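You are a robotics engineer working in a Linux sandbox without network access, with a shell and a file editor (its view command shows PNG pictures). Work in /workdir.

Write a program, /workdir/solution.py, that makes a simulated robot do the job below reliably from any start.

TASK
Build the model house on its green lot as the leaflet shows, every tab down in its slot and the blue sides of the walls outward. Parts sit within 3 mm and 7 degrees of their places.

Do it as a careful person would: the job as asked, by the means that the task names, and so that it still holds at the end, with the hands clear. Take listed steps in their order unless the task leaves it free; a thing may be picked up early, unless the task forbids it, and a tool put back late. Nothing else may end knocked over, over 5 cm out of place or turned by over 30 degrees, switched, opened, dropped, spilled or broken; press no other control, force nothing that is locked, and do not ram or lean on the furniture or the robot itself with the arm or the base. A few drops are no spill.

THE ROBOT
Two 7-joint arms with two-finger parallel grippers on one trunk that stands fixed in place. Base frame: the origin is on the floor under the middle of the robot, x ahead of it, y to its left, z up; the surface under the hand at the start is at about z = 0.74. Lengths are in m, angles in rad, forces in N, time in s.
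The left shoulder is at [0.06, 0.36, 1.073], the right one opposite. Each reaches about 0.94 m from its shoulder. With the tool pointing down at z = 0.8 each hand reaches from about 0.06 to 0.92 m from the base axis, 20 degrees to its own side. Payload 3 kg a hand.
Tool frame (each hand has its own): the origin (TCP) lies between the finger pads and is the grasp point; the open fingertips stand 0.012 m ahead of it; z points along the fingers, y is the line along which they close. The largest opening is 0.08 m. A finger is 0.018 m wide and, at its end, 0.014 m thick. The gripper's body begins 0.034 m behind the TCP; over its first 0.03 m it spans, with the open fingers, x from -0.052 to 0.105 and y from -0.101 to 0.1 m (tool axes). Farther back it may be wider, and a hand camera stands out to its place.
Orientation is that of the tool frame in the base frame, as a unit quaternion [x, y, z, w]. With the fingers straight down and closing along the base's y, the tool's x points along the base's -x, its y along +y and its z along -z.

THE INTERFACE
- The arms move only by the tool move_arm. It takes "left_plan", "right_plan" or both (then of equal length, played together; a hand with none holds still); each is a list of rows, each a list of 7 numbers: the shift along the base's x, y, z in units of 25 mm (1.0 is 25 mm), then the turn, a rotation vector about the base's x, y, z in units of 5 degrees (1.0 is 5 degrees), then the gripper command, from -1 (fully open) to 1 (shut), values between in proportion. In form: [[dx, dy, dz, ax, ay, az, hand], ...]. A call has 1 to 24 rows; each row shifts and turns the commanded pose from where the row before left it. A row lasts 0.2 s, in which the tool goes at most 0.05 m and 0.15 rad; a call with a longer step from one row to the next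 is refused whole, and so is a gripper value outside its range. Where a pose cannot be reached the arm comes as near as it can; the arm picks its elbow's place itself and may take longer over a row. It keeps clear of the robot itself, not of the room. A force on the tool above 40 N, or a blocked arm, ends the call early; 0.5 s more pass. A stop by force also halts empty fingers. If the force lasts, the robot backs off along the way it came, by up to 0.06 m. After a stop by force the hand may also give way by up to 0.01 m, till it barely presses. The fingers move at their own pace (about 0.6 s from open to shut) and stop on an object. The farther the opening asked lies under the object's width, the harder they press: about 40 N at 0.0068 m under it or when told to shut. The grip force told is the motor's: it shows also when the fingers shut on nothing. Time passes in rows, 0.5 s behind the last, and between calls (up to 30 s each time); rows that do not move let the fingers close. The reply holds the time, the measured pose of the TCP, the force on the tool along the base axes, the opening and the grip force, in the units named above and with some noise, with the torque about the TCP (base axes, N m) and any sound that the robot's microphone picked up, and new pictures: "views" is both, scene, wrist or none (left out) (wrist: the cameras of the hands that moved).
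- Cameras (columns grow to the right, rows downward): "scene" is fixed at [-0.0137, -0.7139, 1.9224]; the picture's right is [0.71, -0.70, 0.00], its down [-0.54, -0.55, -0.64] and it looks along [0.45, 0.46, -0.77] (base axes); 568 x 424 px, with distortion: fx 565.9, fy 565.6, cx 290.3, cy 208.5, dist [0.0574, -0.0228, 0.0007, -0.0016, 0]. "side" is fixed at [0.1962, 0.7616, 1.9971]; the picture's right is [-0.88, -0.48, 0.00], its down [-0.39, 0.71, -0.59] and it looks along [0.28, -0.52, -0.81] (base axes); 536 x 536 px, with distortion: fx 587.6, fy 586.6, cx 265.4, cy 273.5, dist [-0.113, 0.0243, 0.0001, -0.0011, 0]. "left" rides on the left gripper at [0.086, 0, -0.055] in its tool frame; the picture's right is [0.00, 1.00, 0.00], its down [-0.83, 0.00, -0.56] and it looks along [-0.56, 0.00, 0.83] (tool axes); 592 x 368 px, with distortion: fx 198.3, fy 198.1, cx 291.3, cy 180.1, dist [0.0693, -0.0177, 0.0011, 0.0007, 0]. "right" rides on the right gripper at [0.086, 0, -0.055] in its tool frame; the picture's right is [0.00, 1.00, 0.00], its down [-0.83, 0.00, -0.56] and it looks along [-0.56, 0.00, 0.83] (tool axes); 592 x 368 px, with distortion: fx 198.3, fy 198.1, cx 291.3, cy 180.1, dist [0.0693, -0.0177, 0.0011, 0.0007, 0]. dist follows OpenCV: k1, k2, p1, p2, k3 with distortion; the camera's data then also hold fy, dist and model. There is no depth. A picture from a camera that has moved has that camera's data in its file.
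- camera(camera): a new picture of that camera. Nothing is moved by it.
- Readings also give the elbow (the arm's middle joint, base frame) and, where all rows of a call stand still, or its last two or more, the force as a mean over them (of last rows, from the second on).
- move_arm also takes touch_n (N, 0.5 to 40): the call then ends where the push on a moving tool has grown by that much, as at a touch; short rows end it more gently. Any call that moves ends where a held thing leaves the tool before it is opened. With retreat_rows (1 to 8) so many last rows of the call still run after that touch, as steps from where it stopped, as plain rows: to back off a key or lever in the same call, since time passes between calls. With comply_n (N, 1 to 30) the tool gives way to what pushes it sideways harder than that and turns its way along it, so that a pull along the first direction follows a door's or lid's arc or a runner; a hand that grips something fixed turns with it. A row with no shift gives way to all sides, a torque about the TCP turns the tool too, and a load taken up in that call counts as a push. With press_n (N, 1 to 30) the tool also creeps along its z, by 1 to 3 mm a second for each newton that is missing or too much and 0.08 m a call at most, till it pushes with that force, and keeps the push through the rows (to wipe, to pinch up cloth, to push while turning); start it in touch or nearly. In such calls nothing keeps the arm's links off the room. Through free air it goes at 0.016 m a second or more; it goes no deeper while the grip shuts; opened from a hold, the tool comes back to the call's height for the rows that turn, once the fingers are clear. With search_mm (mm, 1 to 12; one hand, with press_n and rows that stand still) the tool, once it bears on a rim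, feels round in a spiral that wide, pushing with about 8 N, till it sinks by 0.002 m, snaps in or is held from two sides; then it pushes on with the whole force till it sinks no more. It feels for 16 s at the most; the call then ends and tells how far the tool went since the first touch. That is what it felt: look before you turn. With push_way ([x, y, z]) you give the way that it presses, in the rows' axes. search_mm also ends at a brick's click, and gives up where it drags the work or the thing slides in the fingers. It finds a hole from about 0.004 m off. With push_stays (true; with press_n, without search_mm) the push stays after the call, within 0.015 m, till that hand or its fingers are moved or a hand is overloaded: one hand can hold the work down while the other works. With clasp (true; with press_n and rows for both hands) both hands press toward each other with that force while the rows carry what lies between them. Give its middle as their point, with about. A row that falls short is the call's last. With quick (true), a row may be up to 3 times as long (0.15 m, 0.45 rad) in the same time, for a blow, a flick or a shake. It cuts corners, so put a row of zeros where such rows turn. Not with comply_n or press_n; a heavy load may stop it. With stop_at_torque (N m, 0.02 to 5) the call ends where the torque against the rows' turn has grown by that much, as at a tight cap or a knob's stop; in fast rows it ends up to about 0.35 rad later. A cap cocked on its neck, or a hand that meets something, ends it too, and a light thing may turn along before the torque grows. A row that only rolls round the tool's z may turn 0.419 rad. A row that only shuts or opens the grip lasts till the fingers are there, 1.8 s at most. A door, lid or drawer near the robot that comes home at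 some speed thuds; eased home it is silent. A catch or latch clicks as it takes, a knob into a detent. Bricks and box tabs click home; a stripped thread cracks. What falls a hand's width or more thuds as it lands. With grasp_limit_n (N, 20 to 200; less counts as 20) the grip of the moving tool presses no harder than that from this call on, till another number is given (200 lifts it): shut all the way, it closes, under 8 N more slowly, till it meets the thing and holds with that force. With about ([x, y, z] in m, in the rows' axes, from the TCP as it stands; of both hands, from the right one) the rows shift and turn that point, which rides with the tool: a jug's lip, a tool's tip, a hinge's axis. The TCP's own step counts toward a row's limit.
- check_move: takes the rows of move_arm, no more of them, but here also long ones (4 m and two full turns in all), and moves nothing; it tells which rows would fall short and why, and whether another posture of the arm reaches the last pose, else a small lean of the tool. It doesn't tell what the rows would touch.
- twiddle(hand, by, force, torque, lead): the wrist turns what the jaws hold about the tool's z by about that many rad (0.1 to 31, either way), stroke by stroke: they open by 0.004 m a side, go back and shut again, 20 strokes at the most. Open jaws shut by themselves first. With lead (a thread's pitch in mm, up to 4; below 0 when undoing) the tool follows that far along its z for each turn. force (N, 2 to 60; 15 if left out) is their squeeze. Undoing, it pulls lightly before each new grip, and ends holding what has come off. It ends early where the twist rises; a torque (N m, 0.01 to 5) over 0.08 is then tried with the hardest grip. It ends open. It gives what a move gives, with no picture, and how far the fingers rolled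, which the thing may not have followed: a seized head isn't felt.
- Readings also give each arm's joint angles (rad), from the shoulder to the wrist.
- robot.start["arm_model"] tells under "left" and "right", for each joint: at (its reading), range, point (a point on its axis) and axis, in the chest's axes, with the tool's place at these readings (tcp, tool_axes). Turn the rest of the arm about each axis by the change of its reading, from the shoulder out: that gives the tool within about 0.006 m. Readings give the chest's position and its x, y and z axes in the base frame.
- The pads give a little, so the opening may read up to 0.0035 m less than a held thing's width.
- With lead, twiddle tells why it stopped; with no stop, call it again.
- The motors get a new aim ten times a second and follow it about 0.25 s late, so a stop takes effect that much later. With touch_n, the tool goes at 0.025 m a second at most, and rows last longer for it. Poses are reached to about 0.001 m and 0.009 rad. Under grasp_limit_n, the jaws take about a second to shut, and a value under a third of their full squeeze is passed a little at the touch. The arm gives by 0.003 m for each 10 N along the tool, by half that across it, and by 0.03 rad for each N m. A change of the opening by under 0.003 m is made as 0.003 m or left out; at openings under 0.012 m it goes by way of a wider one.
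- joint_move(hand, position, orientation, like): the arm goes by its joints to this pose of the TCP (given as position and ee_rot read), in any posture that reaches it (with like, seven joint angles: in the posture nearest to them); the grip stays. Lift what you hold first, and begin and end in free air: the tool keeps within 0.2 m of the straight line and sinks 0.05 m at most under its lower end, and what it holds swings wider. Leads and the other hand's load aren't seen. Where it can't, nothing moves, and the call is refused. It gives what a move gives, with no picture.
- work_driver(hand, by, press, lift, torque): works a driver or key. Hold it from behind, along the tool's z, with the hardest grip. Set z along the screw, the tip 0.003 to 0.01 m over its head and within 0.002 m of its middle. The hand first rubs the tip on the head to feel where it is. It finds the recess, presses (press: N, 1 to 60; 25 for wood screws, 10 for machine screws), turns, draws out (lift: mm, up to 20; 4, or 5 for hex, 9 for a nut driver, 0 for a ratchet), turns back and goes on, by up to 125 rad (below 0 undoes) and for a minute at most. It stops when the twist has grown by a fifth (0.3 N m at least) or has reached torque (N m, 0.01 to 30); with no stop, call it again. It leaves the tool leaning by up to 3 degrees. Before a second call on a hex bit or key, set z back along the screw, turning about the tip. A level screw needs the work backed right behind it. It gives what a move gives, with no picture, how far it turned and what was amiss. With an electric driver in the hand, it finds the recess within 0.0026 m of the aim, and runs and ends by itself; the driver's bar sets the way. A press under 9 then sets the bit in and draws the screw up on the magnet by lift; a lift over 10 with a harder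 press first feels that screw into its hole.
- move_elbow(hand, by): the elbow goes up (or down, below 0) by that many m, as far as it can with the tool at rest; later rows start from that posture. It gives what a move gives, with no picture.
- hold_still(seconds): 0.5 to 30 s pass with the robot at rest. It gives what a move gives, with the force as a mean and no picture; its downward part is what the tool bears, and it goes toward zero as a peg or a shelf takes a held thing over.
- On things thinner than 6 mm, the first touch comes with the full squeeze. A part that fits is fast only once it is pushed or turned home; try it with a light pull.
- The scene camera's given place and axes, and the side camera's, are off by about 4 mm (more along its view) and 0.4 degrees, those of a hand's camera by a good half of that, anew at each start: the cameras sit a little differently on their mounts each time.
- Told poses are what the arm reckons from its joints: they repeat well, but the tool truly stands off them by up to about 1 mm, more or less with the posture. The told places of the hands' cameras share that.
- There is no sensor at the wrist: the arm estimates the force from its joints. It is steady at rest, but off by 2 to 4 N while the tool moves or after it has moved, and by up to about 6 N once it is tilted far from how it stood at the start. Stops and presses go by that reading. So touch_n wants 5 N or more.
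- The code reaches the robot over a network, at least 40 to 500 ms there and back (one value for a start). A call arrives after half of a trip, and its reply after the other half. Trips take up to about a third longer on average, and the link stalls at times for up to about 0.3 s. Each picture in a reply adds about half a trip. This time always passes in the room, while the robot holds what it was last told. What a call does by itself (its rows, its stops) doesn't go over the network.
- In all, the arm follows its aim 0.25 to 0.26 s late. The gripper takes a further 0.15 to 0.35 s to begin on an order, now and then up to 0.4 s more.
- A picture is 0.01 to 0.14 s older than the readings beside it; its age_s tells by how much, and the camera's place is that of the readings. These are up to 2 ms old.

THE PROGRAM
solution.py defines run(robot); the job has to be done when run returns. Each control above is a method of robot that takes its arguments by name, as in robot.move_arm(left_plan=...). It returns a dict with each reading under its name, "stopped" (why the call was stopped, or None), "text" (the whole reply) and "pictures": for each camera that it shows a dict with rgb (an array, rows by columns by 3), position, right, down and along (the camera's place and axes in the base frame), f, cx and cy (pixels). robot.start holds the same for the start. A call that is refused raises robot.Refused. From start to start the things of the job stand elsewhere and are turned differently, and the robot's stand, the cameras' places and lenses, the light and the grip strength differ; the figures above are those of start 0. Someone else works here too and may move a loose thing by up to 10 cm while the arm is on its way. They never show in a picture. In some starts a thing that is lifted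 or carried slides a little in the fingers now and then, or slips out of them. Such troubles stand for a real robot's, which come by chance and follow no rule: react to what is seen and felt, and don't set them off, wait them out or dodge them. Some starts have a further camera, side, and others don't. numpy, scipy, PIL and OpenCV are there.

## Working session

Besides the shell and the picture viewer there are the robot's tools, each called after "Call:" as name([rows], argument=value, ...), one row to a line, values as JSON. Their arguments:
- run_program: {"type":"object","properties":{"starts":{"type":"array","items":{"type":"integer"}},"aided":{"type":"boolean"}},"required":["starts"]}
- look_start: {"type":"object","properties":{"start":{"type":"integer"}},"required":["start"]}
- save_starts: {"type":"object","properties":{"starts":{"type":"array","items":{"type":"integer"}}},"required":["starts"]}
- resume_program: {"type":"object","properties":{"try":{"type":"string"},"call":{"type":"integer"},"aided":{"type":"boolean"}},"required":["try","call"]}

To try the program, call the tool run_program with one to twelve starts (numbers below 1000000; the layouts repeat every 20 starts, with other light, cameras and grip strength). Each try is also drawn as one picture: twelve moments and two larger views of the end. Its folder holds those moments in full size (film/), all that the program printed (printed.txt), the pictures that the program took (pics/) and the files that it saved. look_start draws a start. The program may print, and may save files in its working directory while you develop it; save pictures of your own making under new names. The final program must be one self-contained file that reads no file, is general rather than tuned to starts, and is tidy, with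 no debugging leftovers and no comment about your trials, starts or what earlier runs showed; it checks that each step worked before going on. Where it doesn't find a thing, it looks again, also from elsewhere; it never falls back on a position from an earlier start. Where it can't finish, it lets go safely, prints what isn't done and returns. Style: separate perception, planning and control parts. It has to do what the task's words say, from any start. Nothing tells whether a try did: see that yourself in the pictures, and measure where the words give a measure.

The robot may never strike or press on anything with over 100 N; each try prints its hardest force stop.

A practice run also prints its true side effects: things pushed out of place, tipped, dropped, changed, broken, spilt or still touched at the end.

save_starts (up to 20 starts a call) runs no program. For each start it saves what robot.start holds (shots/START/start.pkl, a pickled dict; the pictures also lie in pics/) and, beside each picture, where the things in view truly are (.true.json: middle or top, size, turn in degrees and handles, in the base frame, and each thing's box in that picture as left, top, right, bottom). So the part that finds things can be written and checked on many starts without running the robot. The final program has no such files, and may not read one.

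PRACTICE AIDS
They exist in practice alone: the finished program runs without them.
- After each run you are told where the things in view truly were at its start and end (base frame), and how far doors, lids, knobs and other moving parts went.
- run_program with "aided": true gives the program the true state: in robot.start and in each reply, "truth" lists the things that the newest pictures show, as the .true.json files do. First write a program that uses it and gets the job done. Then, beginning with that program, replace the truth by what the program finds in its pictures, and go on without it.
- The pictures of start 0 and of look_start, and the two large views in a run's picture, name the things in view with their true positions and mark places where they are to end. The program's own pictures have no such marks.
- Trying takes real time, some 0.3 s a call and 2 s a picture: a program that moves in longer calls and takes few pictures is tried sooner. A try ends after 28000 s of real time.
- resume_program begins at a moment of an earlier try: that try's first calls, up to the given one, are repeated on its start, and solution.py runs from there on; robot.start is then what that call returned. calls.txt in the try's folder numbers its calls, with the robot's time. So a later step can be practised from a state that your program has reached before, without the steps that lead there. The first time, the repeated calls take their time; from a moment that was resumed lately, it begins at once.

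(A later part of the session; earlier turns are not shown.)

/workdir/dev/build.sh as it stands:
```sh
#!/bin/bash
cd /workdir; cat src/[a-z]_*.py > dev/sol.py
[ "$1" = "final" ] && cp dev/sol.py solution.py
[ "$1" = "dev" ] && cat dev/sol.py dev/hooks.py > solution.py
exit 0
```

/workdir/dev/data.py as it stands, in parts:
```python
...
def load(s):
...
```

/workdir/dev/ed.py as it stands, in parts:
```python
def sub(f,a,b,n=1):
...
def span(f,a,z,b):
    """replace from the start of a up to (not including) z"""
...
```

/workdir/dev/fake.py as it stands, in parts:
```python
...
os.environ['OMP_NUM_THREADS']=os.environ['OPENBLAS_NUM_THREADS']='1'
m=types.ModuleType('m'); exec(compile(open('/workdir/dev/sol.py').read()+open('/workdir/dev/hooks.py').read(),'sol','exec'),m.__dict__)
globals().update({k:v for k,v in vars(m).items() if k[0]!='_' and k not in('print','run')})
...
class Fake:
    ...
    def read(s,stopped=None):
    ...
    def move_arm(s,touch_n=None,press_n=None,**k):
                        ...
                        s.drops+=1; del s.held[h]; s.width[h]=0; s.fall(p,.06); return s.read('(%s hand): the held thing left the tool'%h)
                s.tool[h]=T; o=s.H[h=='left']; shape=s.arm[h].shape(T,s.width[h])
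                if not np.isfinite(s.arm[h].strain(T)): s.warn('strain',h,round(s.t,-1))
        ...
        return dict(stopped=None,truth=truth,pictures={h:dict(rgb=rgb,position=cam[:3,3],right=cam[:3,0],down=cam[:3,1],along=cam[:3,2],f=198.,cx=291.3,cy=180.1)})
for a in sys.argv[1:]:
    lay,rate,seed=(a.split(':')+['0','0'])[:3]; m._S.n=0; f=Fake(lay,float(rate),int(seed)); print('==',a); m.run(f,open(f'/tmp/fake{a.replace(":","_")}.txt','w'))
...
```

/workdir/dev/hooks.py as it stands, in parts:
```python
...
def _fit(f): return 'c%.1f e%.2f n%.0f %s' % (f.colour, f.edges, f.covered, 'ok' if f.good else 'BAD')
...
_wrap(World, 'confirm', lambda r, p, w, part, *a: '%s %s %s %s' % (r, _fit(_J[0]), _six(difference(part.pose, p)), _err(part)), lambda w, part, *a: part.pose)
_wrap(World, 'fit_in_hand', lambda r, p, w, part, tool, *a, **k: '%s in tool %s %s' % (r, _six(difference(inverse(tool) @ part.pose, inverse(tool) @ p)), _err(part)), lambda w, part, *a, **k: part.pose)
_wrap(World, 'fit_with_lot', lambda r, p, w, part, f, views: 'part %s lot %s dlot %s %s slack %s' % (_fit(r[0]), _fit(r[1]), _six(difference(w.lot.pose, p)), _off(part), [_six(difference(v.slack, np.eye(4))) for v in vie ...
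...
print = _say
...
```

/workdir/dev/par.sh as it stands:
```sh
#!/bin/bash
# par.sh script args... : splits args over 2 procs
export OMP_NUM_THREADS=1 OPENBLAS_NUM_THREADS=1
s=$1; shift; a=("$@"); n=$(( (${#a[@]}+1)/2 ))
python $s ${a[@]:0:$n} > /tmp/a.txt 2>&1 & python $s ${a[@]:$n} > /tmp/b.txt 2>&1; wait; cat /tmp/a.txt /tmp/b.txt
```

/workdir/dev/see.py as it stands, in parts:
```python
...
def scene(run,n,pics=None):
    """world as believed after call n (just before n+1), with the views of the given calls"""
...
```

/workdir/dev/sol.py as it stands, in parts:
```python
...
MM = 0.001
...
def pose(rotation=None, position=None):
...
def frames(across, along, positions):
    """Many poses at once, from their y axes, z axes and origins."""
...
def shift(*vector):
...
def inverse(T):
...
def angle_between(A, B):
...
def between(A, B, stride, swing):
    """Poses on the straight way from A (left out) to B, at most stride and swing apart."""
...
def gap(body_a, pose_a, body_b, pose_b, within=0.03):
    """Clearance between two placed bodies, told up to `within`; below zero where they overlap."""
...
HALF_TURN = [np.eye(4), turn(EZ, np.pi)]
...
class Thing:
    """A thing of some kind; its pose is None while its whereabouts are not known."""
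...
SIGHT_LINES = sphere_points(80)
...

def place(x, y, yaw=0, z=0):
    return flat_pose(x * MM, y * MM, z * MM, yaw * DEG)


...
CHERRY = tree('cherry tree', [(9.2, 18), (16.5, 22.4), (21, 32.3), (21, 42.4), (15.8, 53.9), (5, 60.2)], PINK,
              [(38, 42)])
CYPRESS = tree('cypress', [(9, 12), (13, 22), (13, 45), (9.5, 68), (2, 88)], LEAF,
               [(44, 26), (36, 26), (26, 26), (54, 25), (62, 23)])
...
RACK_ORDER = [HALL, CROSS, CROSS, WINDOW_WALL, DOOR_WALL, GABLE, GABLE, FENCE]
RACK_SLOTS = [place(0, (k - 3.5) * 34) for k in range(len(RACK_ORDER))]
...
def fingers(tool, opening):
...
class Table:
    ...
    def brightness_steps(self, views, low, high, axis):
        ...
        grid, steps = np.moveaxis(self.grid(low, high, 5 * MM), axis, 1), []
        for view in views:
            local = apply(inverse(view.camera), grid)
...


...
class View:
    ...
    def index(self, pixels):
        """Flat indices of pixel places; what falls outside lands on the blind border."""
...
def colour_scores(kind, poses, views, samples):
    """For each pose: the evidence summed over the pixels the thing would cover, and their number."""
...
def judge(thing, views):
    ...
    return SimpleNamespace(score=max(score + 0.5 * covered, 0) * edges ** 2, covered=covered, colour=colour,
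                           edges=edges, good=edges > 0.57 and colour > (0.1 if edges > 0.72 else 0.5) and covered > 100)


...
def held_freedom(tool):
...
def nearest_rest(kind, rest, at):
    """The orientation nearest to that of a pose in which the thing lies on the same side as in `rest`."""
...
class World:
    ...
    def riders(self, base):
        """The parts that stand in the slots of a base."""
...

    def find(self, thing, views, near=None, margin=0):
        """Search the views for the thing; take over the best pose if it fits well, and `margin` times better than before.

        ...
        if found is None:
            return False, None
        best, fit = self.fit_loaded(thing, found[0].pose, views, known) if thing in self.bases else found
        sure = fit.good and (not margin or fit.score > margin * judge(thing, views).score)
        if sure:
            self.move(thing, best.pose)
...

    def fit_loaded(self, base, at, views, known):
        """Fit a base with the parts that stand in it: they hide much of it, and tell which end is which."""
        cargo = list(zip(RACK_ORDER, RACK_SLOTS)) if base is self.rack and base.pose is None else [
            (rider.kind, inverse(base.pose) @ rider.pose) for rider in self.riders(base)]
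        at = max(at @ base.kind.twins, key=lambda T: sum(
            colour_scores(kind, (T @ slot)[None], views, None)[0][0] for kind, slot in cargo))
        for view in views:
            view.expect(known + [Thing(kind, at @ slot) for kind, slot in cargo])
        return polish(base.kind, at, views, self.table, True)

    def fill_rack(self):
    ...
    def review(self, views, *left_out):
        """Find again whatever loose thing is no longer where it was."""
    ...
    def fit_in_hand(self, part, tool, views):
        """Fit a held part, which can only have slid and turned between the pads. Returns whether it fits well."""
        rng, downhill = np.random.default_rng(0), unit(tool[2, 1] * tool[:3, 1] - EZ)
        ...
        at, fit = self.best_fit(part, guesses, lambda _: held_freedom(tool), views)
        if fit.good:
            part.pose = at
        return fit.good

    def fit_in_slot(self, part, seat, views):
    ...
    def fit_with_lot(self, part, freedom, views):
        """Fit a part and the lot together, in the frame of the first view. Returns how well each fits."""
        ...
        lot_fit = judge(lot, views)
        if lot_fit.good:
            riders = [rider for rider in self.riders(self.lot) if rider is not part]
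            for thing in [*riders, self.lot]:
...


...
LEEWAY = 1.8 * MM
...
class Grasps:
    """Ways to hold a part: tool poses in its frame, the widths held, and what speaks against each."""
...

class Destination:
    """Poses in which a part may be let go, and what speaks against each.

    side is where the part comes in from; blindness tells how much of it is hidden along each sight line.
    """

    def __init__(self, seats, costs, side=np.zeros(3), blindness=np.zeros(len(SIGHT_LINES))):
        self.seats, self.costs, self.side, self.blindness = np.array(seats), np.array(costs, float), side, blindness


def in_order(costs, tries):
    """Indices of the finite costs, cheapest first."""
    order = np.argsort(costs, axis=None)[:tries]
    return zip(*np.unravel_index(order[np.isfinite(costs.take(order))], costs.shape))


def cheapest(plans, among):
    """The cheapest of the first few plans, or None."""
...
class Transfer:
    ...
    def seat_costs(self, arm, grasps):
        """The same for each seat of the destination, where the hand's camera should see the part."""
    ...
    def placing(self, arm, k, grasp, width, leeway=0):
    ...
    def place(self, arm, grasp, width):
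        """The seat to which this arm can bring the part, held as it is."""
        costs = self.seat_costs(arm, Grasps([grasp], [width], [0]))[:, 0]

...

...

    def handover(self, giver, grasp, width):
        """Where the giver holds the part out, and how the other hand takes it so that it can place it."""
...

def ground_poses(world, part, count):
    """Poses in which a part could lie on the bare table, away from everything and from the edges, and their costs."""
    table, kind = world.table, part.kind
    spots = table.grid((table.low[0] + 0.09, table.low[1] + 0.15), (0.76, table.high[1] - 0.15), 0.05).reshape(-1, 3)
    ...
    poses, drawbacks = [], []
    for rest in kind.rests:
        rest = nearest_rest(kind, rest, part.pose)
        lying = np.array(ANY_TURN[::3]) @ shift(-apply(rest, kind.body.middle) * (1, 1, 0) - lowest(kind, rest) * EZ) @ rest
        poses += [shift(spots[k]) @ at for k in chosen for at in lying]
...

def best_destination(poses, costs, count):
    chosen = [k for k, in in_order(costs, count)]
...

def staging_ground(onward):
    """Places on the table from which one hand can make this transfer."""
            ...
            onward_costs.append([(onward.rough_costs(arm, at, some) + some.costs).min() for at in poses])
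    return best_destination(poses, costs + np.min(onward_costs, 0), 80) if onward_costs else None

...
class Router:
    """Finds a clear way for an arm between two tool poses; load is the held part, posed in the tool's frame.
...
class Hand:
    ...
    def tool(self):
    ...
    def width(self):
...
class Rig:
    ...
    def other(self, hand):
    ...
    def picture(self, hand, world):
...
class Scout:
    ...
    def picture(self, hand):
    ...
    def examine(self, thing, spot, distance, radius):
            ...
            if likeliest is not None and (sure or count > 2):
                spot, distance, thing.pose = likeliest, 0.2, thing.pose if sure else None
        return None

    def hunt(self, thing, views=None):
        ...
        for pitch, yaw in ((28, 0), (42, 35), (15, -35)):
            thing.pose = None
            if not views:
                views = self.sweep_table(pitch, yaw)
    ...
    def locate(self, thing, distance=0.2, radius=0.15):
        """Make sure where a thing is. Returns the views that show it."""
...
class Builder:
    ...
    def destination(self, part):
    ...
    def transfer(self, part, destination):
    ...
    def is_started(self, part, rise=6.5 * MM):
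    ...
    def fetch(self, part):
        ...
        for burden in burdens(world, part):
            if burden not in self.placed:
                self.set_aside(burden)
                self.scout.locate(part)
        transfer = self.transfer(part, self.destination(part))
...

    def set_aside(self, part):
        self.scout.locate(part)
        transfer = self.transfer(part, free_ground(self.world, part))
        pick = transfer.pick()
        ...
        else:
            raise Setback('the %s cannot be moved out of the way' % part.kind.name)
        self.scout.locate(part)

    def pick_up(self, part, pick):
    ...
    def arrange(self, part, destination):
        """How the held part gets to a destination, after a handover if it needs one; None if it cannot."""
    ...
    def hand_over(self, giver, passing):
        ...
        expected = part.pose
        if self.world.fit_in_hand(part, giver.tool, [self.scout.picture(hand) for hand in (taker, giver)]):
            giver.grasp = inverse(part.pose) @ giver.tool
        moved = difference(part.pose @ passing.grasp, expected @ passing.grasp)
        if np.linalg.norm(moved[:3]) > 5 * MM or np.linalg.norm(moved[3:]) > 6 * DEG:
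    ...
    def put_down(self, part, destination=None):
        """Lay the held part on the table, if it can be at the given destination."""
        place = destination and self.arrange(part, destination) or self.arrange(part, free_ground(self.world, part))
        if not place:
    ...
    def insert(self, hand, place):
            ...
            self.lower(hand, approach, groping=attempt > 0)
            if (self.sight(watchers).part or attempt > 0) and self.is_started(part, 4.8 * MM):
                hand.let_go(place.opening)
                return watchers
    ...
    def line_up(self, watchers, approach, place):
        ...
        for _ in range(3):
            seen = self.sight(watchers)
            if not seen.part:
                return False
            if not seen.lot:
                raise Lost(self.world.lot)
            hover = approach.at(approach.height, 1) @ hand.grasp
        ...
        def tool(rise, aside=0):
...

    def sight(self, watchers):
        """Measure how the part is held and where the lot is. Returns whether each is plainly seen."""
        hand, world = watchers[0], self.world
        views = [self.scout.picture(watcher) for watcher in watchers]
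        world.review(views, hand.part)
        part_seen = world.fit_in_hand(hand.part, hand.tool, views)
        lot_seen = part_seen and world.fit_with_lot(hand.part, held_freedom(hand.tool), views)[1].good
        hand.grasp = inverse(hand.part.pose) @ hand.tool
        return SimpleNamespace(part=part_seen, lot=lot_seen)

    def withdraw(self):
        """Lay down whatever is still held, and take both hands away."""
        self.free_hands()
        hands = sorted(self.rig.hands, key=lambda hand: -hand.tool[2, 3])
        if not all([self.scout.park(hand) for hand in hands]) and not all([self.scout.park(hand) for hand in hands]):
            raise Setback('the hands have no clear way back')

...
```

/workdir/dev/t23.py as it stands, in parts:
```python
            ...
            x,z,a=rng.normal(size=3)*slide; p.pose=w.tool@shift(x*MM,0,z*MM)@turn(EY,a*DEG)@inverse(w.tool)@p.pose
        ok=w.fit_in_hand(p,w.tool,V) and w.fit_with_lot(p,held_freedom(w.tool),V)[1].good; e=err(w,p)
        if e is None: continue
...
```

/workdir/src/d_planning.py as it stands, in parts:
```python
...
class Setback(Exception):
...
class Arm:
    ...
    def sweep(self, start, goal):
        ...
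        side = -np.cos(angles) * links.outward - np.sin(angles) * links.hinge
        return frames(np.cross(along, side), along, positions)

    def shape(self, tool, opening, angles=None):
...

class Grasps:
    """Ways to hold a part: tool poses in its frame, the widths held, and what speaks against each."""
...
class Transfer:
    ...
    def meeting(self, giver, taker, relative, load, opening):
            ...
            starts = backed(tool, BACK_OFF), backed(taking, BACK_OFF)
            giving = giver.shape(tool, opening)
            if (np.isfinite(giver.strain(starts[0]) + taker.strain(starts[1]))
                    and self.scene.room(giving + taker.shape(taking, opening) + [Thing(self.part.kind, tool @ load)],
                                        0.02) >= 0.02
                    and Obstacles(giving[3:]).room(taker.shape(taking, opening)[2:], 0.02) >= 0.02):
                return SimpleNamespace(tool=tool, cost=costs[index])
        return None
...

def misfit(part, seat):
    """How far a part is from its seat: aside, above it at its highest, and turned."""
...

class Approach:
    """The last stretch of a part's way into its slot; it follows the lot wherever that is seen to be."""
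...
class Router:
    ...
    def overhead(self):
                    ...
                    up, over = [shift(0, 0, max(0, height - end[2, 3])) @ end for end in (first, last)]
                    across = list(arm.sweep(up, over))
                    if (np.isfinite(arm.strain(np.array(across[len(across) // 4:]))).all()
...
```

```bash
cd /workdir && cat > /tmp/e3.py <<'EOF'
import sys; sys.path.insert(0,'/workdir/dev')
from ed import *
span('d','class Destination:','def in_order','''class Destination:
    """Poses in which a part may be let go, and what speaks against each.

    side:      where the part comes in from
    blindness: how much of it is hidden there along each of the sight lines
    twins:     further turns in which a part that is already held may take these poses
    """

    def __init__(self, seats, costs, side=np.zeros(3), blindness=np.zeros(len(SIGHT_LINES)), twins=np.eye(4)[None]):
        self.seats, self.costs = np.array(seats), np.array(costs, float)
        self.side, self.blindness, self.twins = side, blindness, twins


''')
span('d','        costs = self.seat_costs(arm, Grasps([grasp], [width], [0]))','    def handover','''        twins = self.destination.twins
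        costs = self.seat_costs(arm, Grasps(twins @ grasp, [width] * len(twins), [0] * len(twins)))

        def plans():
            for k, n in in_order(costs, 600):
                place = self.placing(arm, k, twins[n] @ grasp, width, LEEWAY)
                if place:
                    place.seat, place.cost = place.seat @ twins[n], place.cost + costs[k, n]
                    yield place

        return cheapest(plans(), 8)

''')
span('d','def ground_poses(world, part, count):','    table, kind','''def ground_poses(world, part, count, *stances):
    """Poses in which a part could be left on the bare table, away from everything and the edges, and their costs."""
''')
sub('d','''    for rest in kind.rests:
        rest = nearest_rest(kind, rest, part.pose)
        lying''','''    for rest in [*(nearest_rest(kind, rest, part.pose) for rest in kind.rests), *stances]:
        lying''')
span('d','def best_destination(','def staging_ground','''def best_destination(kind, poses, costs, count):
    chosen = [k for k, in in_order(costs, count)]
    return Destination(poses[chosen], costs[chosen], twins=kind.twins[::1 + len(kind.twins) // 12]) if chosen else None


def free_ground(world, part, count):
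    """Anywhere out of the way, if it can be lying much as it does now."""
    poses, costs = ground_poses(world, part, 6, pose(part.pose[:3, :3]))
    return best_destination(part.kind, poses, costs + 2 * np.linalg.norm(poses[:, 2, :3] - part.pose[2, :3], axis=1), count)


''')
sub('d','return best_destination(poses, costs + np.min','return best_destination(onward.part.kind, poses, costs + np.min')
sub('f','self.transfer(part, free_ground(self.world, part))','self.transfer(part, free_ground(self.world, part, 60))')
sub('f','self.arrange(part, free_ground(self.world, part))','self.arrange(part, free_ground(self.world, part, 400))')
EOF
python /tmp/e3.py && dev/build.sh && cd dev && time ./par.sh fake.py 2 5 7 8
```

```text
== 2
setback: the porch has to be taken anew
setback: the lot is not seen where it was
setback: the cypress has to be taken anew
setback: the sign has to be taken anew
setback: the fence does not go in as it is held
the house is built
calls 586 sim 1125 cpu 142
truly unseated []
== 5
setback: there was no room to take the cypress
setback: there was no room to take the cypress
setback: there was no room to take the cypress
setback: there was no room to take the cypress
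setback: there was no room to take the cypress
setback: there was no room to take the cypress
setback: there was no room to take the cypress
setback: there was no room to take the cypress
setback: there was no room to take the cypress
setback: there was no room to take the cypress
setback: there was no room to take the cypress
setback: there was no room to take the cypress
stopped: there was no room to take the cypress
not done: cypress, cypress, sign, fence
calls 481 sim 942 cpu 287
truly unseated ['cypress', 'cypress', 'sign', 'fence']
== 7
the house is built
calls 466 sim 889 cpu 120
truly unseated []
== 8
setback: the window wall does not go in as it is held
setback: the window wall does not go in as it is held
setback: the cypress cannot be moved out of the way
setback: the cypress cannot be moved out of the way
setback: the cypress or the lot has shifted
the house is built
calls 526 sim 973 cpu 258
truly unseated []
real	4m53.632s
user	8m53.641s
sys	0m11.531s
```

```bash
cd /workdir/dev && grep -n -m1 "install cypress" -A32 /tmp/fake5.txt | cut -c1-190; echo; grep -h "FAKE hit\|FAKE strain\|FAKE let" /tmp/fake[2578].txt | cut -c1-100 | head -20; echo; grep -n "SAY setback" -B7 /tmp/fake8.txt | cut -c1-190 | head -60
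```

```text
276: 341   637  218 install cypress
277- 341   637  218  locate cypress
278- 348   650  219   search cypress v2 c2.7 e0.90 n3703 ok at [ 600. -282.  754.] z[-20. -98.  -0.] ERR[-0.3 -0.2  1.2]
279- 348   650  219  pick NONE
280- 348   650  222  pick NONE
281- 348   650  223  shove right [-26. -15.   0.] tips 759
282- 351   653  223  confirm True c2.8 e0.96 n4468 ok [0.4 0.3 0.1] [ 0.  -0.  -0.1] ERR[0.1 0.1 1.3]
283- 353   659  223  feel right - left [ 0.1 -0.2  0.1] [ 0. -0.  0.] F[0 0 0] w1.0
284- 353   659  223   FAKE hit finger cypress -1.9
285- 354   662  224  feel right - left [0.1 0.2 0.2] [ 0. -0.  0.] F[0 0 0] w1.0
286- 355   664  224 SAY setback: there was no room to take the cypress
287- 355   664  224 recover Setback('there was no room to take the cypress')
288- 355   664  224 install cypress
289- 355   664  224  locate cypress
290- 360   674  225   search cypress v2 c2.7 e0.90 n3449 ok at [ 600. -282.  754.] z[-21. -98.  -0.] ERR[-0.2 -0.2  1.2]
291- 360   674  225  pick NONE
292- 360   674  228  pick NONE
293- 360   674  229  shove right [-26. -15.   0.] tips 759
294- 363   678  229  confirm True c2.8 e0.95 n4535 ok [0.2 0.3 0.1] [ 0.  -0.   0.2] ERR[0.1 0.2 1.3]
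295- 364   684  229  feel right - left [ 0.1 -0.1 -0.1] [ 0. -0.  0.] F[0 0 0] w1.0
296- 365   687  229  feel right - left [ 0.3 -0.1 -0.4] [ 0.  -0.  -0.1] F[0 0 0] w1.0
297- 366   689  229 SAY setback: there was no room to take the cypress
298- 366   689  229 recover Setback('there was no room to take the cypress')
299- 366   689  229 install cypress
300- 366   689  229  locate cypress
301- 371   698  230   search cypress v2 c2.7 e0.91 n3451 ok at [ 600. -283.  754.] z[-20. -98.  -0.] ERR[-0.2 -0.3  1.4]
302- 371   698  231  pick NONE
303- 371   698  233  pick NONE
304- 371   698  235  shove right [-26. -15.   0.] tips 759
305- 374   703  235  confirm True c2.8 e0.97 n4502 ok [0.  0.3 0.1] [ 0.  -0.   0.1] ERR[-0.1  0.1  1.5]
306- 376   709  235  feel right - left [ 0.1  0.  -0.2] [ 0. -0.  0.] F[0 0 0] w1.0
307- 377   713  235  feel right - left [ 0.4  0.1 -0.1] [ 0.  -0.  -0.1] F[0 0 0] w1.0
308- 378   715  235 SAY setback: there was no room to take the cypress

 386   734   86   FAKE hit cypress cherry tree -7.4
 353   659  223   FAKE hit finger cypress -1.9
 439   801  228   FAKE hit hand limb -5.6
 440   803  234   FAKE strain right 810.0

96- 126   230  160   fit_with_lot part c1.9 e0.42 n13522 BAD lot c2.7 e0.93 n36057 ok dlot [ 0.3 -0.2  0.2] [ 0. -0.  0.] seat [ -1.  -12.6  21.2] [0.6 0.4 0.1] slack ['[-0.1  0.1  0.1] [-0.
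97- 126   230  160   lower left
98- 127   235  160    feel left - left [-0.1  0.2  0.3] [0. 0. 0.] F[0 0 0] w6.0
99- 128   238  161    feel left TOUCH left [0.3 0.2 3. ] [0. 0. 0.] F[0 0 0] w6.0
100- 130   238  161   fit_in_hand False in tool [0. 0. 0.] [0. 0. 0.] ERR[-0.7 -0.7  0.5]
101- 131   241  161   feel left - left [-0.5 -0.3 -0. ] [0. 0. 0.] F[0 0 0] w6.0
102- 133   241  162   fit_in_hand False in tool [0. 0. 0.] [0. 0. 0.] ERR[-0.7 -0.7  0.5]
103: 133   241  162 SAY setback: the window wall does not go in as it is held
--
106- 133   241  162  place left tilt30 k0 c1.0
107- 133   241  162  insert left
108- 136   250  162   post_observer d(tool) [230. -62.  31.]
109- 138   250  163   fit_in_hand False in tool [0. 0. 0.] [0. 0. 0.] ERR[-0.7 -0.7  0.5]
110- 138   250  163   put_down window wall
111- 138   250  163    place left tilt30 k14 c1.7
112- 142   266  163    feel left - left [-0.4 -0.5  0.2] [ 0.1 -0.  -0. ] F[0 0 0] w6.0
113: 144   269  163 SAY setback: the window wall does not go in as it is held
--
259- 311   566  195  locate roof
260- 315   572  196   search roof v2 c2.8 e0.82 n57484 ok at [ 817. -343.  767.] z[ -2.   0. 100.] ERR[-0.   0.2  1.3]
261- 315   572  196  set_aside cypress
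262- 315   572  196   locate cypress
263- 319   578  197    search cypress v2 c2.7 e0.86 n3149 ok at [ 911. -270.  755.] z[95. 31. -8.] ERR[-0.3  0.3  0.8]
264- 319   578  198   pick NONE
265- 319   578  198   shove NONE
266: 319   578  198 SAY setback: the cypress cannot be moved out of the way
--
269- 319   578  198  locate roof
270- 323   584  199   search roof v2 c2.8 e0.82 n54833 ok at [ 817. -343.  767.] z[ -2.   0. 100.] ERR[-0.1  0.3  1.3]
271- 323   584  199  set_aside cypress
272- 323   584  199   locate cypress
273- 327   589  200    search cypress v2 c2.7 e0.87 n3164 ok at [ 911. -270.  755.] z[95. 30. -8.] ERR[-0.1  0.1  0.7]
274- 327   589  200   pick NONE
275- 327   589  201   shove NONE
276: 327   589  201 SAY setback: the cypress cannot be moved out of the way
--
368- 440   803  234    winding right 5
369- 440   803  234   FAKE strain right 810.0
370- 442   811  234  place left tilt15 k4 c1.4
371- 442   811  234  insert left
372- 445   820  234   post_observer d(tool) [228. 141. 202.]
373- 447   820  235   fit_in_hand True in tool [ 1.   0.  -2.8] [-0.1 -1.7 -0. ] ERR[-0.1  1.4  2.7]
374- 447   820  235   fit_with_lot part c2.6 e0.88 n4224 ok lot c2.7 e0.81 n21810 ok dlot [-0.7 -0.7 -0.2] [ 0. -0.  0.] seat [-6.8 13.4 25.1] [-1.3 -0.9 -0. ] slack ['[-0.1 -0.   0.3] [-0. 
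375: 447   820  235 SAY setback: the cypress or the lot has shifted
```

```bash
cd /workdir/dev && grep -n "SAY setback" -B6 /tmp/fake2.txt | cut -c1-190 | head -50; cat top.py
```

```text
179- 225   419   55   take w38.0 F[0 0 0]
180- 226   421   55   feel right - left [-0.1  0.   0.2] [0. 0. 0.] F[0 0 0] w38.0
181- 226   421   55  place NONE
182- 226   421   56  put_down porch
183- 226   421   56   place right tilt15 k14 c2.0
184- 229   432   57   feel right - left [-0.5  0.   0.5] [ 0.1  0.1 -0. ] F[0 0 0] w38.0
185: 231   434   57 SAY setback: the porch has to be taken anew
--
317- 386   734   86   FAKE hit cypress cherry tree -7.4
318- 389   740   86   post_observer d(tool) [-135.  195.  -38.]
319- 391   740   87   absent ['strip']
320- 391   740   87   search strip v2 c1.5 e0.59 n3850 ok at [ 615. -232.  750.] z[ -0.   0. 100.] ERR[-1.6  4.7  2.2]
321- 391   740   88   fit_in_hand True in tool [0.2 0.  0.1] [ 0.  -0.4  0. ] ERR[-1.   0.2 -0.3]
322- 391   740   88   fit_with_lot part c2.5 e0.77 n2900 ok lot c2.0 e0.53 n25013 BAD dlot [0. 0. 0.] [0. 0. 0.] seat [-13.2  -3.7  22.2] [-0.2  0.7 -0. ] slack ['[-0.2 -0.2 -0.1] [ 0. -0. -
323: 391   740   88 SAY setback: the lot is not seen where it was
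--
326- 397   754   91  search lot v3 c0.2 e0.37 n129190 BAD at [675. 111. 752.] z[ -0.   0. 100.] ERR[-0.1  0.   1.1]
327- 397   754   91 install cypress
328- 397   754   91  place NONE
329- 397   754   94  put_down cypress
330- 397   754   94   place right tilt61 k68 c6.8
331- 402   777   95   feel right - left [-0.6  0.1  0.4] [ 0.1  0.  -0. ] F[0 0 0] w25.8
332: 404   780   95 SAY setback: the cypress has to be taken anew
--
393- 486   946  114   take w38.5 F[0 0 0]
394- 487   948  114   feel right - left [-0.1  0.1 -0.3] [0. 0. 0.] F[0 0 0] w38.5
395- 487   948  114  place NONE
396- 487   948  115  put_down sign
397- 487   948  115   place right tilt15 k1 c2.3
398- 490   959  115   feel right - left [ 0.  -0.2  0.3] [ 0.  -0.1 -0. ] F[0 0 0] w38.5
399: 492   962  115 SAY setback: the sign has to be taken anew
--
460- 558  1073  129   lower left
461- 559  1077  129    feel left - left [0.3 0.2 0.6] [-0. -0. -0.] F[0 0 0] w5.0
462- 560  1080  129    feel left - left [0.3 0.  0.4] [-0.   0.   0.1] F[0 0 0] w5.0
463- 562  1080  130   fit_in_hand True in tool [ 0.8  0.1 -2.3] [-0.   1.6  0.1] ERR[-0.8  0.2  1.9]
464- 562  1080  130   fit_with_lot part c2.6 e0.89 n2359 ok lot c2.6 e0.97 n33306 ok dlot [-0. -0.  0.] [-0.  0.  0.] seat [-0.1  0.8  5.3] [-7.   1.5 -0.1] slack ['[-0.  -0.2  0.2] [-0. -0.
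465- 563  1083  130   feel left - left [-0.1  0.   0.6] [0. 0. 0.] F[0 0 0] w5.0
466: 563  1083  130 SAY setback: the fence does not go in as it is held
from data import *
def top(w,extra=(),res=1.5*MM):
    cam=shift(.65,0,20.74)@pose(np.array([[0,-1,0],[-1,0,0],[0,0,-1.]]).T)
    c=Canvas((20/res,np.array([.75/res,.45/res])),np.zeros((int(.85/res),int(1.5/res)),np.uint8),np.full((int(.85/res),int(1.5/res)),.01)).draw([*w.known(),*extra],cam)
    im=(PAINT_TONES[c.paint]*140).clip(0,255).astype(np.uint8)[:,:,::-1].copy(); im[(c.paint==0)&(c.nearness>.02)]=(60,60,200)
    e=np.abs(cv2.Laplacian(1/c.nearness.clip(1/20.),cv2.CV_64F))>.004; im[e]=0
    return im
if __name__=='__main__':
    ims=[]
    for s in map(int,sys.argv[1:]):
        w=load_world(s); ims.append(top(w)); cv2.putText(ims[-1],str(s),(5,25),0,1,(0,0,255),2)
        for p in w.parts[7:14]: print(s,p.kind.name,p.middle.round(3),p.pose[:3,2].round(2))
    sheet(ims,1)
```

```bash
cd /workdir/dev && sed -n 300,318p /tmp/fake2.txt | cut -c1-170; sed -n 355,369p /tmp/fake8.txt | cut -c1-170; python top.py 5 2 8 | grep -i "cyp"; python - <<'EOF'
import cv2
im=cv2.imread('/workdir/v/a.png'); print(im.shape); cv2.imwrite('/workdir/v/a.png',cv2.resize(im,None,fx=.62,fy=.62,interpolation=cv2.INTER_AREA))
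EOF
```

```text
 369   704   84   fit_with_lot part c2.9 e0.94 n7715 ok lot c2.7 e0.76 n25703 ok dlot [ 0.1 -0.1 -0.1] [0. 0. 0.] seat [ 0.2  0.1 -0.1] [ 0.1 -0.   0. ] slack ['[-0.3 -0.
 369   704   84   FAKE seated [0.3 0.9 0.2] [-0.5 -0.1 -0. ]
 373   707   84  fit_with_lot part c2.7 e0.93 n4874 ok lot c2.7 e0.82 n22934 ok dlot [-0.2  0.2  0.1] [ 0.   0.  -0.1] seat [-0.4 -0.4 -0.1] [ 0.  -0.5 -0. ] slack ['[-0.
 373   707   84 install cypress
 373   707   84  locate cypress
 378   717   85   absent ['lot']
 378   717   85   search lot v2 c2.2 e0.91 n3043 ok at [674. 111. 752.] z[  0.   0. 100.] ERR[-0.7 -0.   0.9]
 378   717   85   search cypress v2 c2.8 e0.88 n3372 ok at [376. -90. 755.] z[  1. 100.  -0.] ERR[ 0.4 -0.   1.3]
 378   717   86  pick right tilt30 g[-9.  -2.4 41.4] o35
 378   717   86  pick_up cypress
 381   720   86   confirm True c2.7 e0.90 n2114 ok [-0.3  0.1  0. ] [-0.1  0.  -0.2] ERR[0.3 0.1 1.3]
 382   724   86   feel right - left [-0.  -0.4  0. ] [-0.1 -0.   0. ] F[0 0 0] w35.0
 383   726   86   feel right - left [-0.2 -0.5  0.3] [ 0.1 -0.  -0. ] F[0 0 0] w35.0
 384   727   86   take w25.8 F[0 0 0]
 385   729   86   feel right - left [0.1 0.  0.4] [0. 0. 0.] F[0 0 0] w25.8
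 385   729   86  place right tilt60 k23 c3.5
 385   729   86  insert right
 386   734   86   FAKE hit cypress cherry tree -7.4
 389   740   86   post_observer d(tool) [-135.  195.  -38.]
 425   770  224   confirm True c2.7 e0.95 n4020 ok [0.3 0.3 0.1] [-0.  -0.   0.2] ERR[0.  0.2 1.2]
 426   774  224   feel right - left [ 0.2 -0.2 -0.2] [ 0. -0. -0.] F[0 0 0] w35.0
 427   776  224   feel right - left [ 0.4  0.  -0.3] [ 0.  -0.   0.1] F[0 0 0] w35.0
 428   776  224   take w25.8 F[0 0 0]
 429   778  224   feel right - left [ 0.3  0.  -0.3] [0. 0. 0.] F[0 0 0] w25.8
 429   778  224  place NONE
 429   778  226  hand_over right
 431   789  227    winding left 2
 435   793  228   fit_in_hand True in tool [0.1 0.  0.2] [-0.  -0.9  0. ] ERR[-0.1 -0.1 -0. ]
 436   797  228   feel left - left [ 0.1 -0.   0.3] [ 0.1 -0.   0. ] F[0 0 0] w39.0
 437   800  228   feel left - left [-0.2 -0.2  0.3] [-0.1  0.  -0. ] F[0 0 0] w39.0
 438   800  228   take w23.9 F[0 0 0]
 439   801  228   FAKE hit hand limb -5.6
 440   803  234    winding right 5
 440   803  234   FAKE strain right 810.0
5 cypress [ 0.6  -0.28  0.75] [-0.21 -0.98 -0.  ]
5 cypress [ 0.59 -0.43  0.75] [-0.93 -0.34 -0.14]
2 cypress [ 0.69 -0.16  0.76] [ 0.98 -0.01  0.2 ]
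2 cypress [ 0.55 -0.31  0.76] [-0.91  0.39 -0.15]
8 cypress [ 0.91 -0.27  0.75] [ 0.95  0.31 -0.09]
8 cypress [ 0.54 -0.1   0.75] [-0.79  0.61 -0.  ]
(1698, 1000, 3)
```

View /workdir/v/a.png

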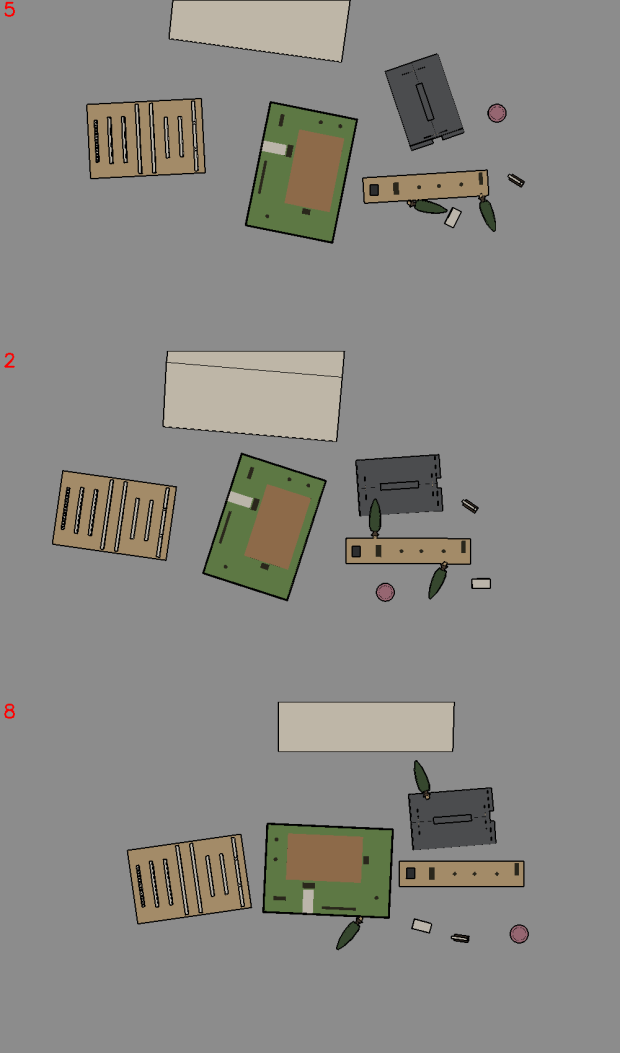

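```bash
cd /workdir && cat > /tmp/e4.py <<'EOF'
import sys; sys.path.insert(0,'/workdir/dev')
from ed import *
sub('d','''        return frames(np.cross(along, side), along, positions)
''','''        tools = frames(np.cross(along, side), along, positions)
        return [tool for a, b in zip([start, *tools], tools) for tool in between(a, b, 0.025, 0.18)]
''')
sub('d','across = list(arm.sweep(up, over))','across = arm.sweep(up, over)')
sub('d','''                    and Obstacles(giving[3:]).room(taker.shape(taking, opening)[2:], 0.02) >= 0.02):
''','''                    and all(arms_clear(giver.shape(a, opening), taker.shape(b, opening))
                            for a, b in ((tool, taking), (starts[0], taking), (tool, starts[1])))):
''')
sub('d','''            giving = giver.shape(tool, opening)
            if (np.isfinite(giver.strain(starts[0]) + taker.strain(starts[1]))
                    and self.scene.room(giving + taker.shape(taking, opening) + [Thing(self.part.kind, tool @ load)],
                                        0.02) >= 0.02
''','''            movers = [*giver.shape(tool, opening), *taker.shape(taking, opening), Thing(self.part.kind, tool @ load)]
            if (np.isfinite(giver.strain(starts[0]) + taker.strain(starts[1])) and self.scene.room(movers, 0.02) >= 0.02
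''')
sub('d','''class Grasps:''','''def arms_clear(one, other):
    """Whether two arms' shapes keep well apart, leaving aside how close their grippers come to each other."""
    return min(Obstacles(a[3:]).room(b[2:], 0.015) for a, b in ((one, other), (other, one))) >= 0.015


class Grasps:''')
# plausible fits
sub('c','''                           edges=edges, good=edges > 0.57 and colour > (0.1 if edges > 0.72 else 0.5) and covered > 100)
''','''                           edges=edges, plausible=edges > 0.35 and colour > 1.2,
                           good=edges > 0.57 and colour > (0.1 if edges > 0.72 else 0.5) and covered > 100)
''')
sub('c','''between the pads. Returns whether it fits well."""''','''between the pads. Returns the fit."""''')
sub('c','''        if fit.good:
            part.pose = at
        return fit.good
''','''        if fit.good or fit.plausible and misfit(part, at).worst < 4 * MM:
            part.pose = at
        return fit
''')
sub('c','''        if lot_fit.good:
            riders''','''        if lot_fit.good or lot_fit.plausible:
            riders''')
s=open('/workdir/src/d_planning.py').read(); i=s.index('def misfit('); j=s.index('class Approach'); mf=s[i:j]
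span('d','def misfit(','class Approach','')
sub('b','def place(x, y, yaw=0, z=0):',mf+'def place(x, y, yaw=0, z=0):')
sub('f','''[self.scout.picture(hand) for hand in (taker, giver)]):
            giver.grasp = inverse(part.pose) @ giver.tool
''','''[self.scout.picture(hand) for hand in (taker, giver)])
        giver.grasp = inverse(part.pose) @ giver.tool
''')
sub('f','        if self.world.fit_in_hand(part, giver.tool','        self.world.fit_in_hand(part, giver.tool')
span('f','    def sight(self, watchers):','    def withdraw','''    def sight(self, watchers):
        """Measure how the part is held and where the lot is. Returns the part's fit, and whether the lot is seen."""
        hand, world, lot = watchers[0], self.world, self.world.lot
        views = [self.scout.picture(watcher) for watcher in watchers]
        world.review(views, hand.part)
        fit, believed = world.fit_in_hand(hand.part, hand.tool, views), hand.part.pose
        lot_fit = world.fit_with_lot(hand.part, held_freedom(hand.tool), views)[1]
        if not lot_fit.good and world.find(lot, views, (lot.middle, 0.15), margin=1.5)[0]:
            hand.part.pose = believed
            lot_fit = world.fit_with_lot(hand.part, held_freedom(hand.tool), views)[1]
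        if not fit.good:
            hand.part.pose = believed
        hand.grasp = inverse(hand.part.pose) @ hand.tool
        return fit, lot_fit.good or lot_fit.plausible

''')
sub('f','''            seen = self.sight(watchers)
            if not seen.part:
                return False
            if not seen.lot:
''','''            fit, lot_seen = self.sight(watchers)
            if not fit.good and not fit.plausible:
                return False
            if not lot_seen:
''')
sub('f','''            if (self.sight(watchers).part or attempt > 0) and self.is_started(part, 4.8 * MM):
''','''            felt_home, seen = approach.offset[2] < 1.5 * MM, self.sight(watchers)[0].good
            if (seen or felt_home and attempt > 0) and self.is_started(part, (6.3 if felt_home else 4.8) * MM):
''')
sub('f','''            if burden not in self.placed:
                self.set_aside(burden)
                self.scout.locate(part)''','''            if burden not in self.placed and self.set_aside(burden):
                self.scout.locate(part)''')
sub('f','''    def set_aside(self, part):
''','''    def set_aside(self, part):
        """Get a loose part out of the way. Returns whether that could be done."""
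''')
sub('f','''            raise Setback('the %s cannot be moved out of the way' % part.kind.name)
        self.scout.locate(part)
''','''            return False
        self.scout.locate(part)
        return True
''')
sub('h',"'%s in tool %s %s' % (r, _six","'%s in tool %s %s' % (_fit(r), _six")
EOF
python /tmp/e4.py && dev/build.sh && cd dev && python - <<'EOF'
s=open('fake.py').read()
s=s.replace("                s.tool[h]=T; o=","""                if touch_n and not p and s.width[h]<.002 and abs(step[2])<1e-3:
                    for q in s.w.parts:
                        if any(gap(f.kind.body,f.pose,q.kind.body,q.pose,.002)<0 for f in fingers(T,0)): q.pose=shift(step[:2],0)@q.pose
                s.tool[h]=T; o=""")
open('fake.py','w').write(s)
s=open('t23.py').read().replace("w.fit_in_hand(p,w.tool,V) and","w.fit_in_hand(p,w.tool,V).good and"); open('t23.py','w').write(s)
EOF
time ./par.sh fake.py 2 5 8 10; grep -h "FAKE hit\|FAKE strain\|FAKE let" /tmp/fake{2,5,8,10}.txt | cut -c1-100 | head -20
```

```text
== 2
setback: the porch has to be taken anew
setback: the cypress or the lot has shifted
setback: the cypress has to be taken anew
setback: the sign has to be taken anew
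the house is built
calls 547 sim 1060 cpu 146
truly unseated []
== 5
setback: there was no room to take the cypress
setback: the cypress has to be taken anew
setback: the sign has to be taken anew
the house is built
calls 530 sim 1007 cpu 308
truly unseated []
== 8
setback: the window wall does not go in as it is held
setback: the window wall or the lot has shifted
the house is built
calls 496 sim 896 cpu 156
truly unseated []
== 10
the house is built
calls 469 sim 874 cpu 349
truly unseated []
 386   734   87   FAKE hit cypress cherry tree -7.4
 238   436  206   FAKE strain left 440.0
real	5m53.817s
user	10m44.645s
sys	0m12.227s
```

```bash
cd /workdir/dev && sed -e 's/^for a in sys.argv\[1:\]:/def main():\n  for a in sys.argv[1:]:/' fake.py > /tmp/fk.py && cat >> /tmp/fk.py <<'EOF'
op=Router.plan; L=[]
def pl(R): r=op(R); L[:]=[R,r]; return r
Router.plan=pl
ow=Fake.warn
def warn(s,*a):
    if a[0]=='hit':
        R,r=L; print(a,R.slacks,[len(l) for x in r for l in x]); np.set_printoptions(precision=3)
        ch=[t for t in R.scene.things if t.kind is CHERRY][0]; print(ch.pose[:3,3],[p.pose[:3,3] for p in s.w.parts if p.kind is CHERRY])
        for l in sum(r,[]):
            print([(round(gap(CYPRESS.body,T@R.load.pose,CHERRY.body,ch.pose,.1)*1e3),round(R.room(T,.026,.02)*1e3)) for T in l])
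        print(R.load.pose[:3],list(s.held.values())[0][1][:3]); os._exit(0)
Fake.warn=warn
main()
EOF
python -u /tmp/fk.py 2
```

```text
== 2
setback: the porch has to be taken anew
('hit', 'cypress', 'cherry tree', np.float32(-7.4)) [-0.002, -0.002] [3, 18]
[0.77  0.017 0.763] [array([0.579, 0.205, 0.762])]
[(100, 21), (100, 21), (100, 21)]
[(100, 21), (100, 21), (100, 21), (100, 21), (100, 21), (100, 21), (100, 21), (100, 21), (100, 21), (100, 21), (100, 21), (100, 21), (100, 19), (100, 15), (100, 14), (100, 12), (100, 13), (100, 14)]
[[ 0.483  0.129  0.866 -0.031]
 [ 0.259 -0.966  0.    -0.   ]
 [ 0.837  0.224 -0.5    0.029]] [[-0.483 -0.131  0.866 -0.03 ]
 [-0.259  0.966  0.002 -0.   ]
 [-0.836 -0.223 -0.501  0.03 ]]
```

```bash
cd /workdir && cat > /tmp/e5.py <<'EOF'
import sys; sys.path.insert(0,'/workdir/dev')
from ed import *
span('c','    def fit_loaded(self','        for view in views:','''    def fit_loaded(self, base, at, views, known):
        """Fit a base with the parts that stand in it: they hide much of it, and tell which end is which."""
        if base.pose is not None:
            cargo = [(rider.kind, inverse(base.pose) @ rider.pose) for rider in self.riders(base)]
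            at = min(at @ HALF_TURN, key=lambda T: angle_between(T, base.pose))
        else:
            cargo = list(zip(RACK_ORDER, RACK_SLOTS)) if base is self.rack else []
            at = max(at @ base.kind.twins, key=lambda T: sum(
                colour_scores(kind, (T @ slot)[None], views, None)[0][0] for kind, slot in cargo))
''')
sub('c','''    def find(self, thing, views''','''    def forget(self, thing):
        """Give up the place of a part; a base keeps its own till it is found, for the sake of its riders."""
        if thing not in self.bases:
            thing.pose = None

    def find(self, thing, views''')
sub('f','''                spot, distance, thing.pose = likeliest, 0.2, thing.pose if sure else None
''','''                spot, distance = likeliest, 0.2
                if not sure:
                    self.world.forget(thing)
''')
sub('f','''            thing.pose = None
            if not views''','''            self.world.forget(thing)
            if not views''')
sub('f','''        thing.pose = None
        raise Impasse''','''        self.world.forget(thing)
        raise Impasse''')
EOF
python /tmp/e5.py && dev/build.sh && cd dev && grep -n "SAY setback" -B9 /tmp/fake8.txt | cut -c1-200 | head -40; time ./par.sh t5.py 0 1 2 3 4 5 6 7 8 9 10 11
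```

```text
96- 126   230   42   fit_with_lot part c1.9 e0.42 n13522 BAD lot c2.7 e0.93 n36057 ok dlot [ 0.3 -0.2  0.2] [ 0. -0.  0.] seat [ -1.  -12.6  21.2] [0.6 0.4 0.1] slack ['[-0.1  0.1  0.1] [-0. -0. -0.]'
97- 126   230   42   lower left
98- 127   235   43    feel left - left [-0.1  0.2  0.3] [0. 0. 0.] F[0 0 0] w6.0
99- 128   238   43    feel left TOUCH left [0.3 0.2 3. ] [0. 0. 0.] F[0 0 0] w6.0
100- 130   238   43   fit_in_hand c1.8 e0.29 n10804 BAD in tool [0. 0. 0.] [0. 0. 0.] ERR[-0.7 -0.7  0.5]
101- 130   238   43   fit_with_lot part c1.8 e0.27 n10932 BAD lot c2.7 e0.95 n46442 ok dlot [-0.1 -0.1 -0. ] [0. 0. 0.] seat [ 0.9 -0.6  0.3] [-0.1 -0.4  0. ] slack ['[-0.   0.1 -0. ] [ 0. -0. -0.]']
102- 131   241   43   feel left - left [-0.5 -0.3  0. ] [0. 0. 0.] F[0 0 0] w6.0
103- 133   241   44   fit_in_hand c1.6 e0.33 n13925 BAD in tool [0. 0. 0.] [0. 0. 0.] ERR[-0.7 -0.7  0.6]
104- 133   241   44   fit_with_lot part c1.4 e0.32 n13317 BAD lot c2.7 e0.95 n40531 ok dlot [ 0.1  0.2 -0.1] [ 0.  0. -0.] seat [-0.2  0.1 22. ] [-0.   0.1  0.1] slack ['[-0.1  0.1  0.1] [ 0. -0. -0.]
105: 133   241   44 SAY setback: the window wall does not go in as it is held
--
112- 138   250   45   fit_with_lot part c2.0 e0.41 n10589 BAD lot c2.8 e0.84 n37468 ok dlot [-0.1 -0.6  0. ] [ 0.   0.  -0.1] seat [  0.2 -13.8  22.7] [-0.1 -0.2 -0.1] slack ['[ 0.3 -0.3  0.6] [ 0.   
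113- 138   250   45   lower left
114- 139   255   45    feel left - left [-0.1 -0.1 -0.2] [-0. -0.  0.] F[0 0 0] w6.0
115- 140   258   45    feel left TOUCH left [ 0.1 -0.2  3. ] [-0. -0.  0.] F[0 0 0] w6.0
116- 142   258   46   fit_in_hand c1.6 e0.45 n11564 BAD in tool [-0.2  0.3 -0.2] [-0.1 -0.   0.2] ERR[-0.5 -0.8  0.8]
117- 142   258   46   fit_with_lot part c2.4 e0.63 n10515 ok lot c2.8 e0.84 n44781 ok dlot [ 0.1 -0.3 -0. ] [-0.  0.  0.] seat [-0.5 -0.4  0.9] [-0.4 -0.  -0.2] slack ['[ 0.6 -0.3  0.6] [ 0.   0.1 -0.
118- 143   261   46   feel left - left [0.1 0.  0.2] [0. 0. 0.] F[0 0 0] w6.0
119- 145   261   47   fit_in_hand c2.0 e0.62 n10557 ok in tool [-0.6  0.1 -9.3] [0.1 7.3 0.2] ERR[-0.6  0.3  9. ]
120- 145   261   47   fit_with_lot part c1.3 e0.77 n14895 ok lot c2.9 e0.84 n42144 ok dlot [-0.   0.5 -0.1] [ 0. -0. -0.] seat [ 1.7 -0.8 28.9] [-0.4 -5.9 -0.2] slack ['[ 0.4 -0.   0.6] [ 0.   0.1 -0.
121: 145   261   47 SAY setback: the window wall or the lot has shifted
Traceback (most recent call last):
  File "/workdir/dev/t5.py", line 11, in <module>
    r=search(kind,S,known,table,level=kind in(LOT,RACK,STRIP)) if kind is not STAND else (lambda t:(t,judge(t,S)))(find_stand(S,table))
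                                                                                         ~~~~~~~~~~~~~~~~~~~~~~~~~^^^^^^^^^^^^^^^^^^^^^
  File "/workdir/dev/t5.py", line 11, in <lambda>
    r=search(kind,S,known,table,level=kind in(LOT,RACK,STRIP)) if kind is not STAND else (lambda t:(t,judge(t,S)))(find_stand(S,table))
                                                                                                      ~~~~~^^^^^
  File "/workdir/dev/sol.py", line 915, in judge
    (score,), (covered,) = colour_scores(thing.kind, thing.pose[None], views, None)
                                         ^^^^^^^^^^
AttributeError: 'numpy.ndarray' object has no attribute 'kind'
Traceback (most recent call last):
  File "/workdir/dev/t5.py", line 11, in <module>
    r=search(kind,S,known,table,level=kind in(LOT,RACK,STRIP)) if kind is not STAND else (lambda t:(t,judge(t,S)))(find_stand(S,table))
                                                                                         ~~~~~~~~~~~~~~~~~~~~~~~~~^^^^^^^^^^^^^^^^^^^^^
  File "/workdir/dev/t5.py", line 11, in <lambda>
    r=search(kind,S,known,table,level=kind in(LOT,RACK,STRIP)) if kind is not STAND else (lambda t:(t,judge(t,S)))(find_stand(S,table))
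                                                                                                      ~~~~~^^^^^
  File "/workdir/dev/sol.py", line 915, in judge
    (score,), (covered,) = colour_scores(thing.kind, thing.pose[None], views, None)
                                         ^^^^^^^^^^
AttributeError: 'numpy.ndarray' object has no attribute 'kind'
real	0m1.751s
user	0m3.206s
sys	0m0.249s
```

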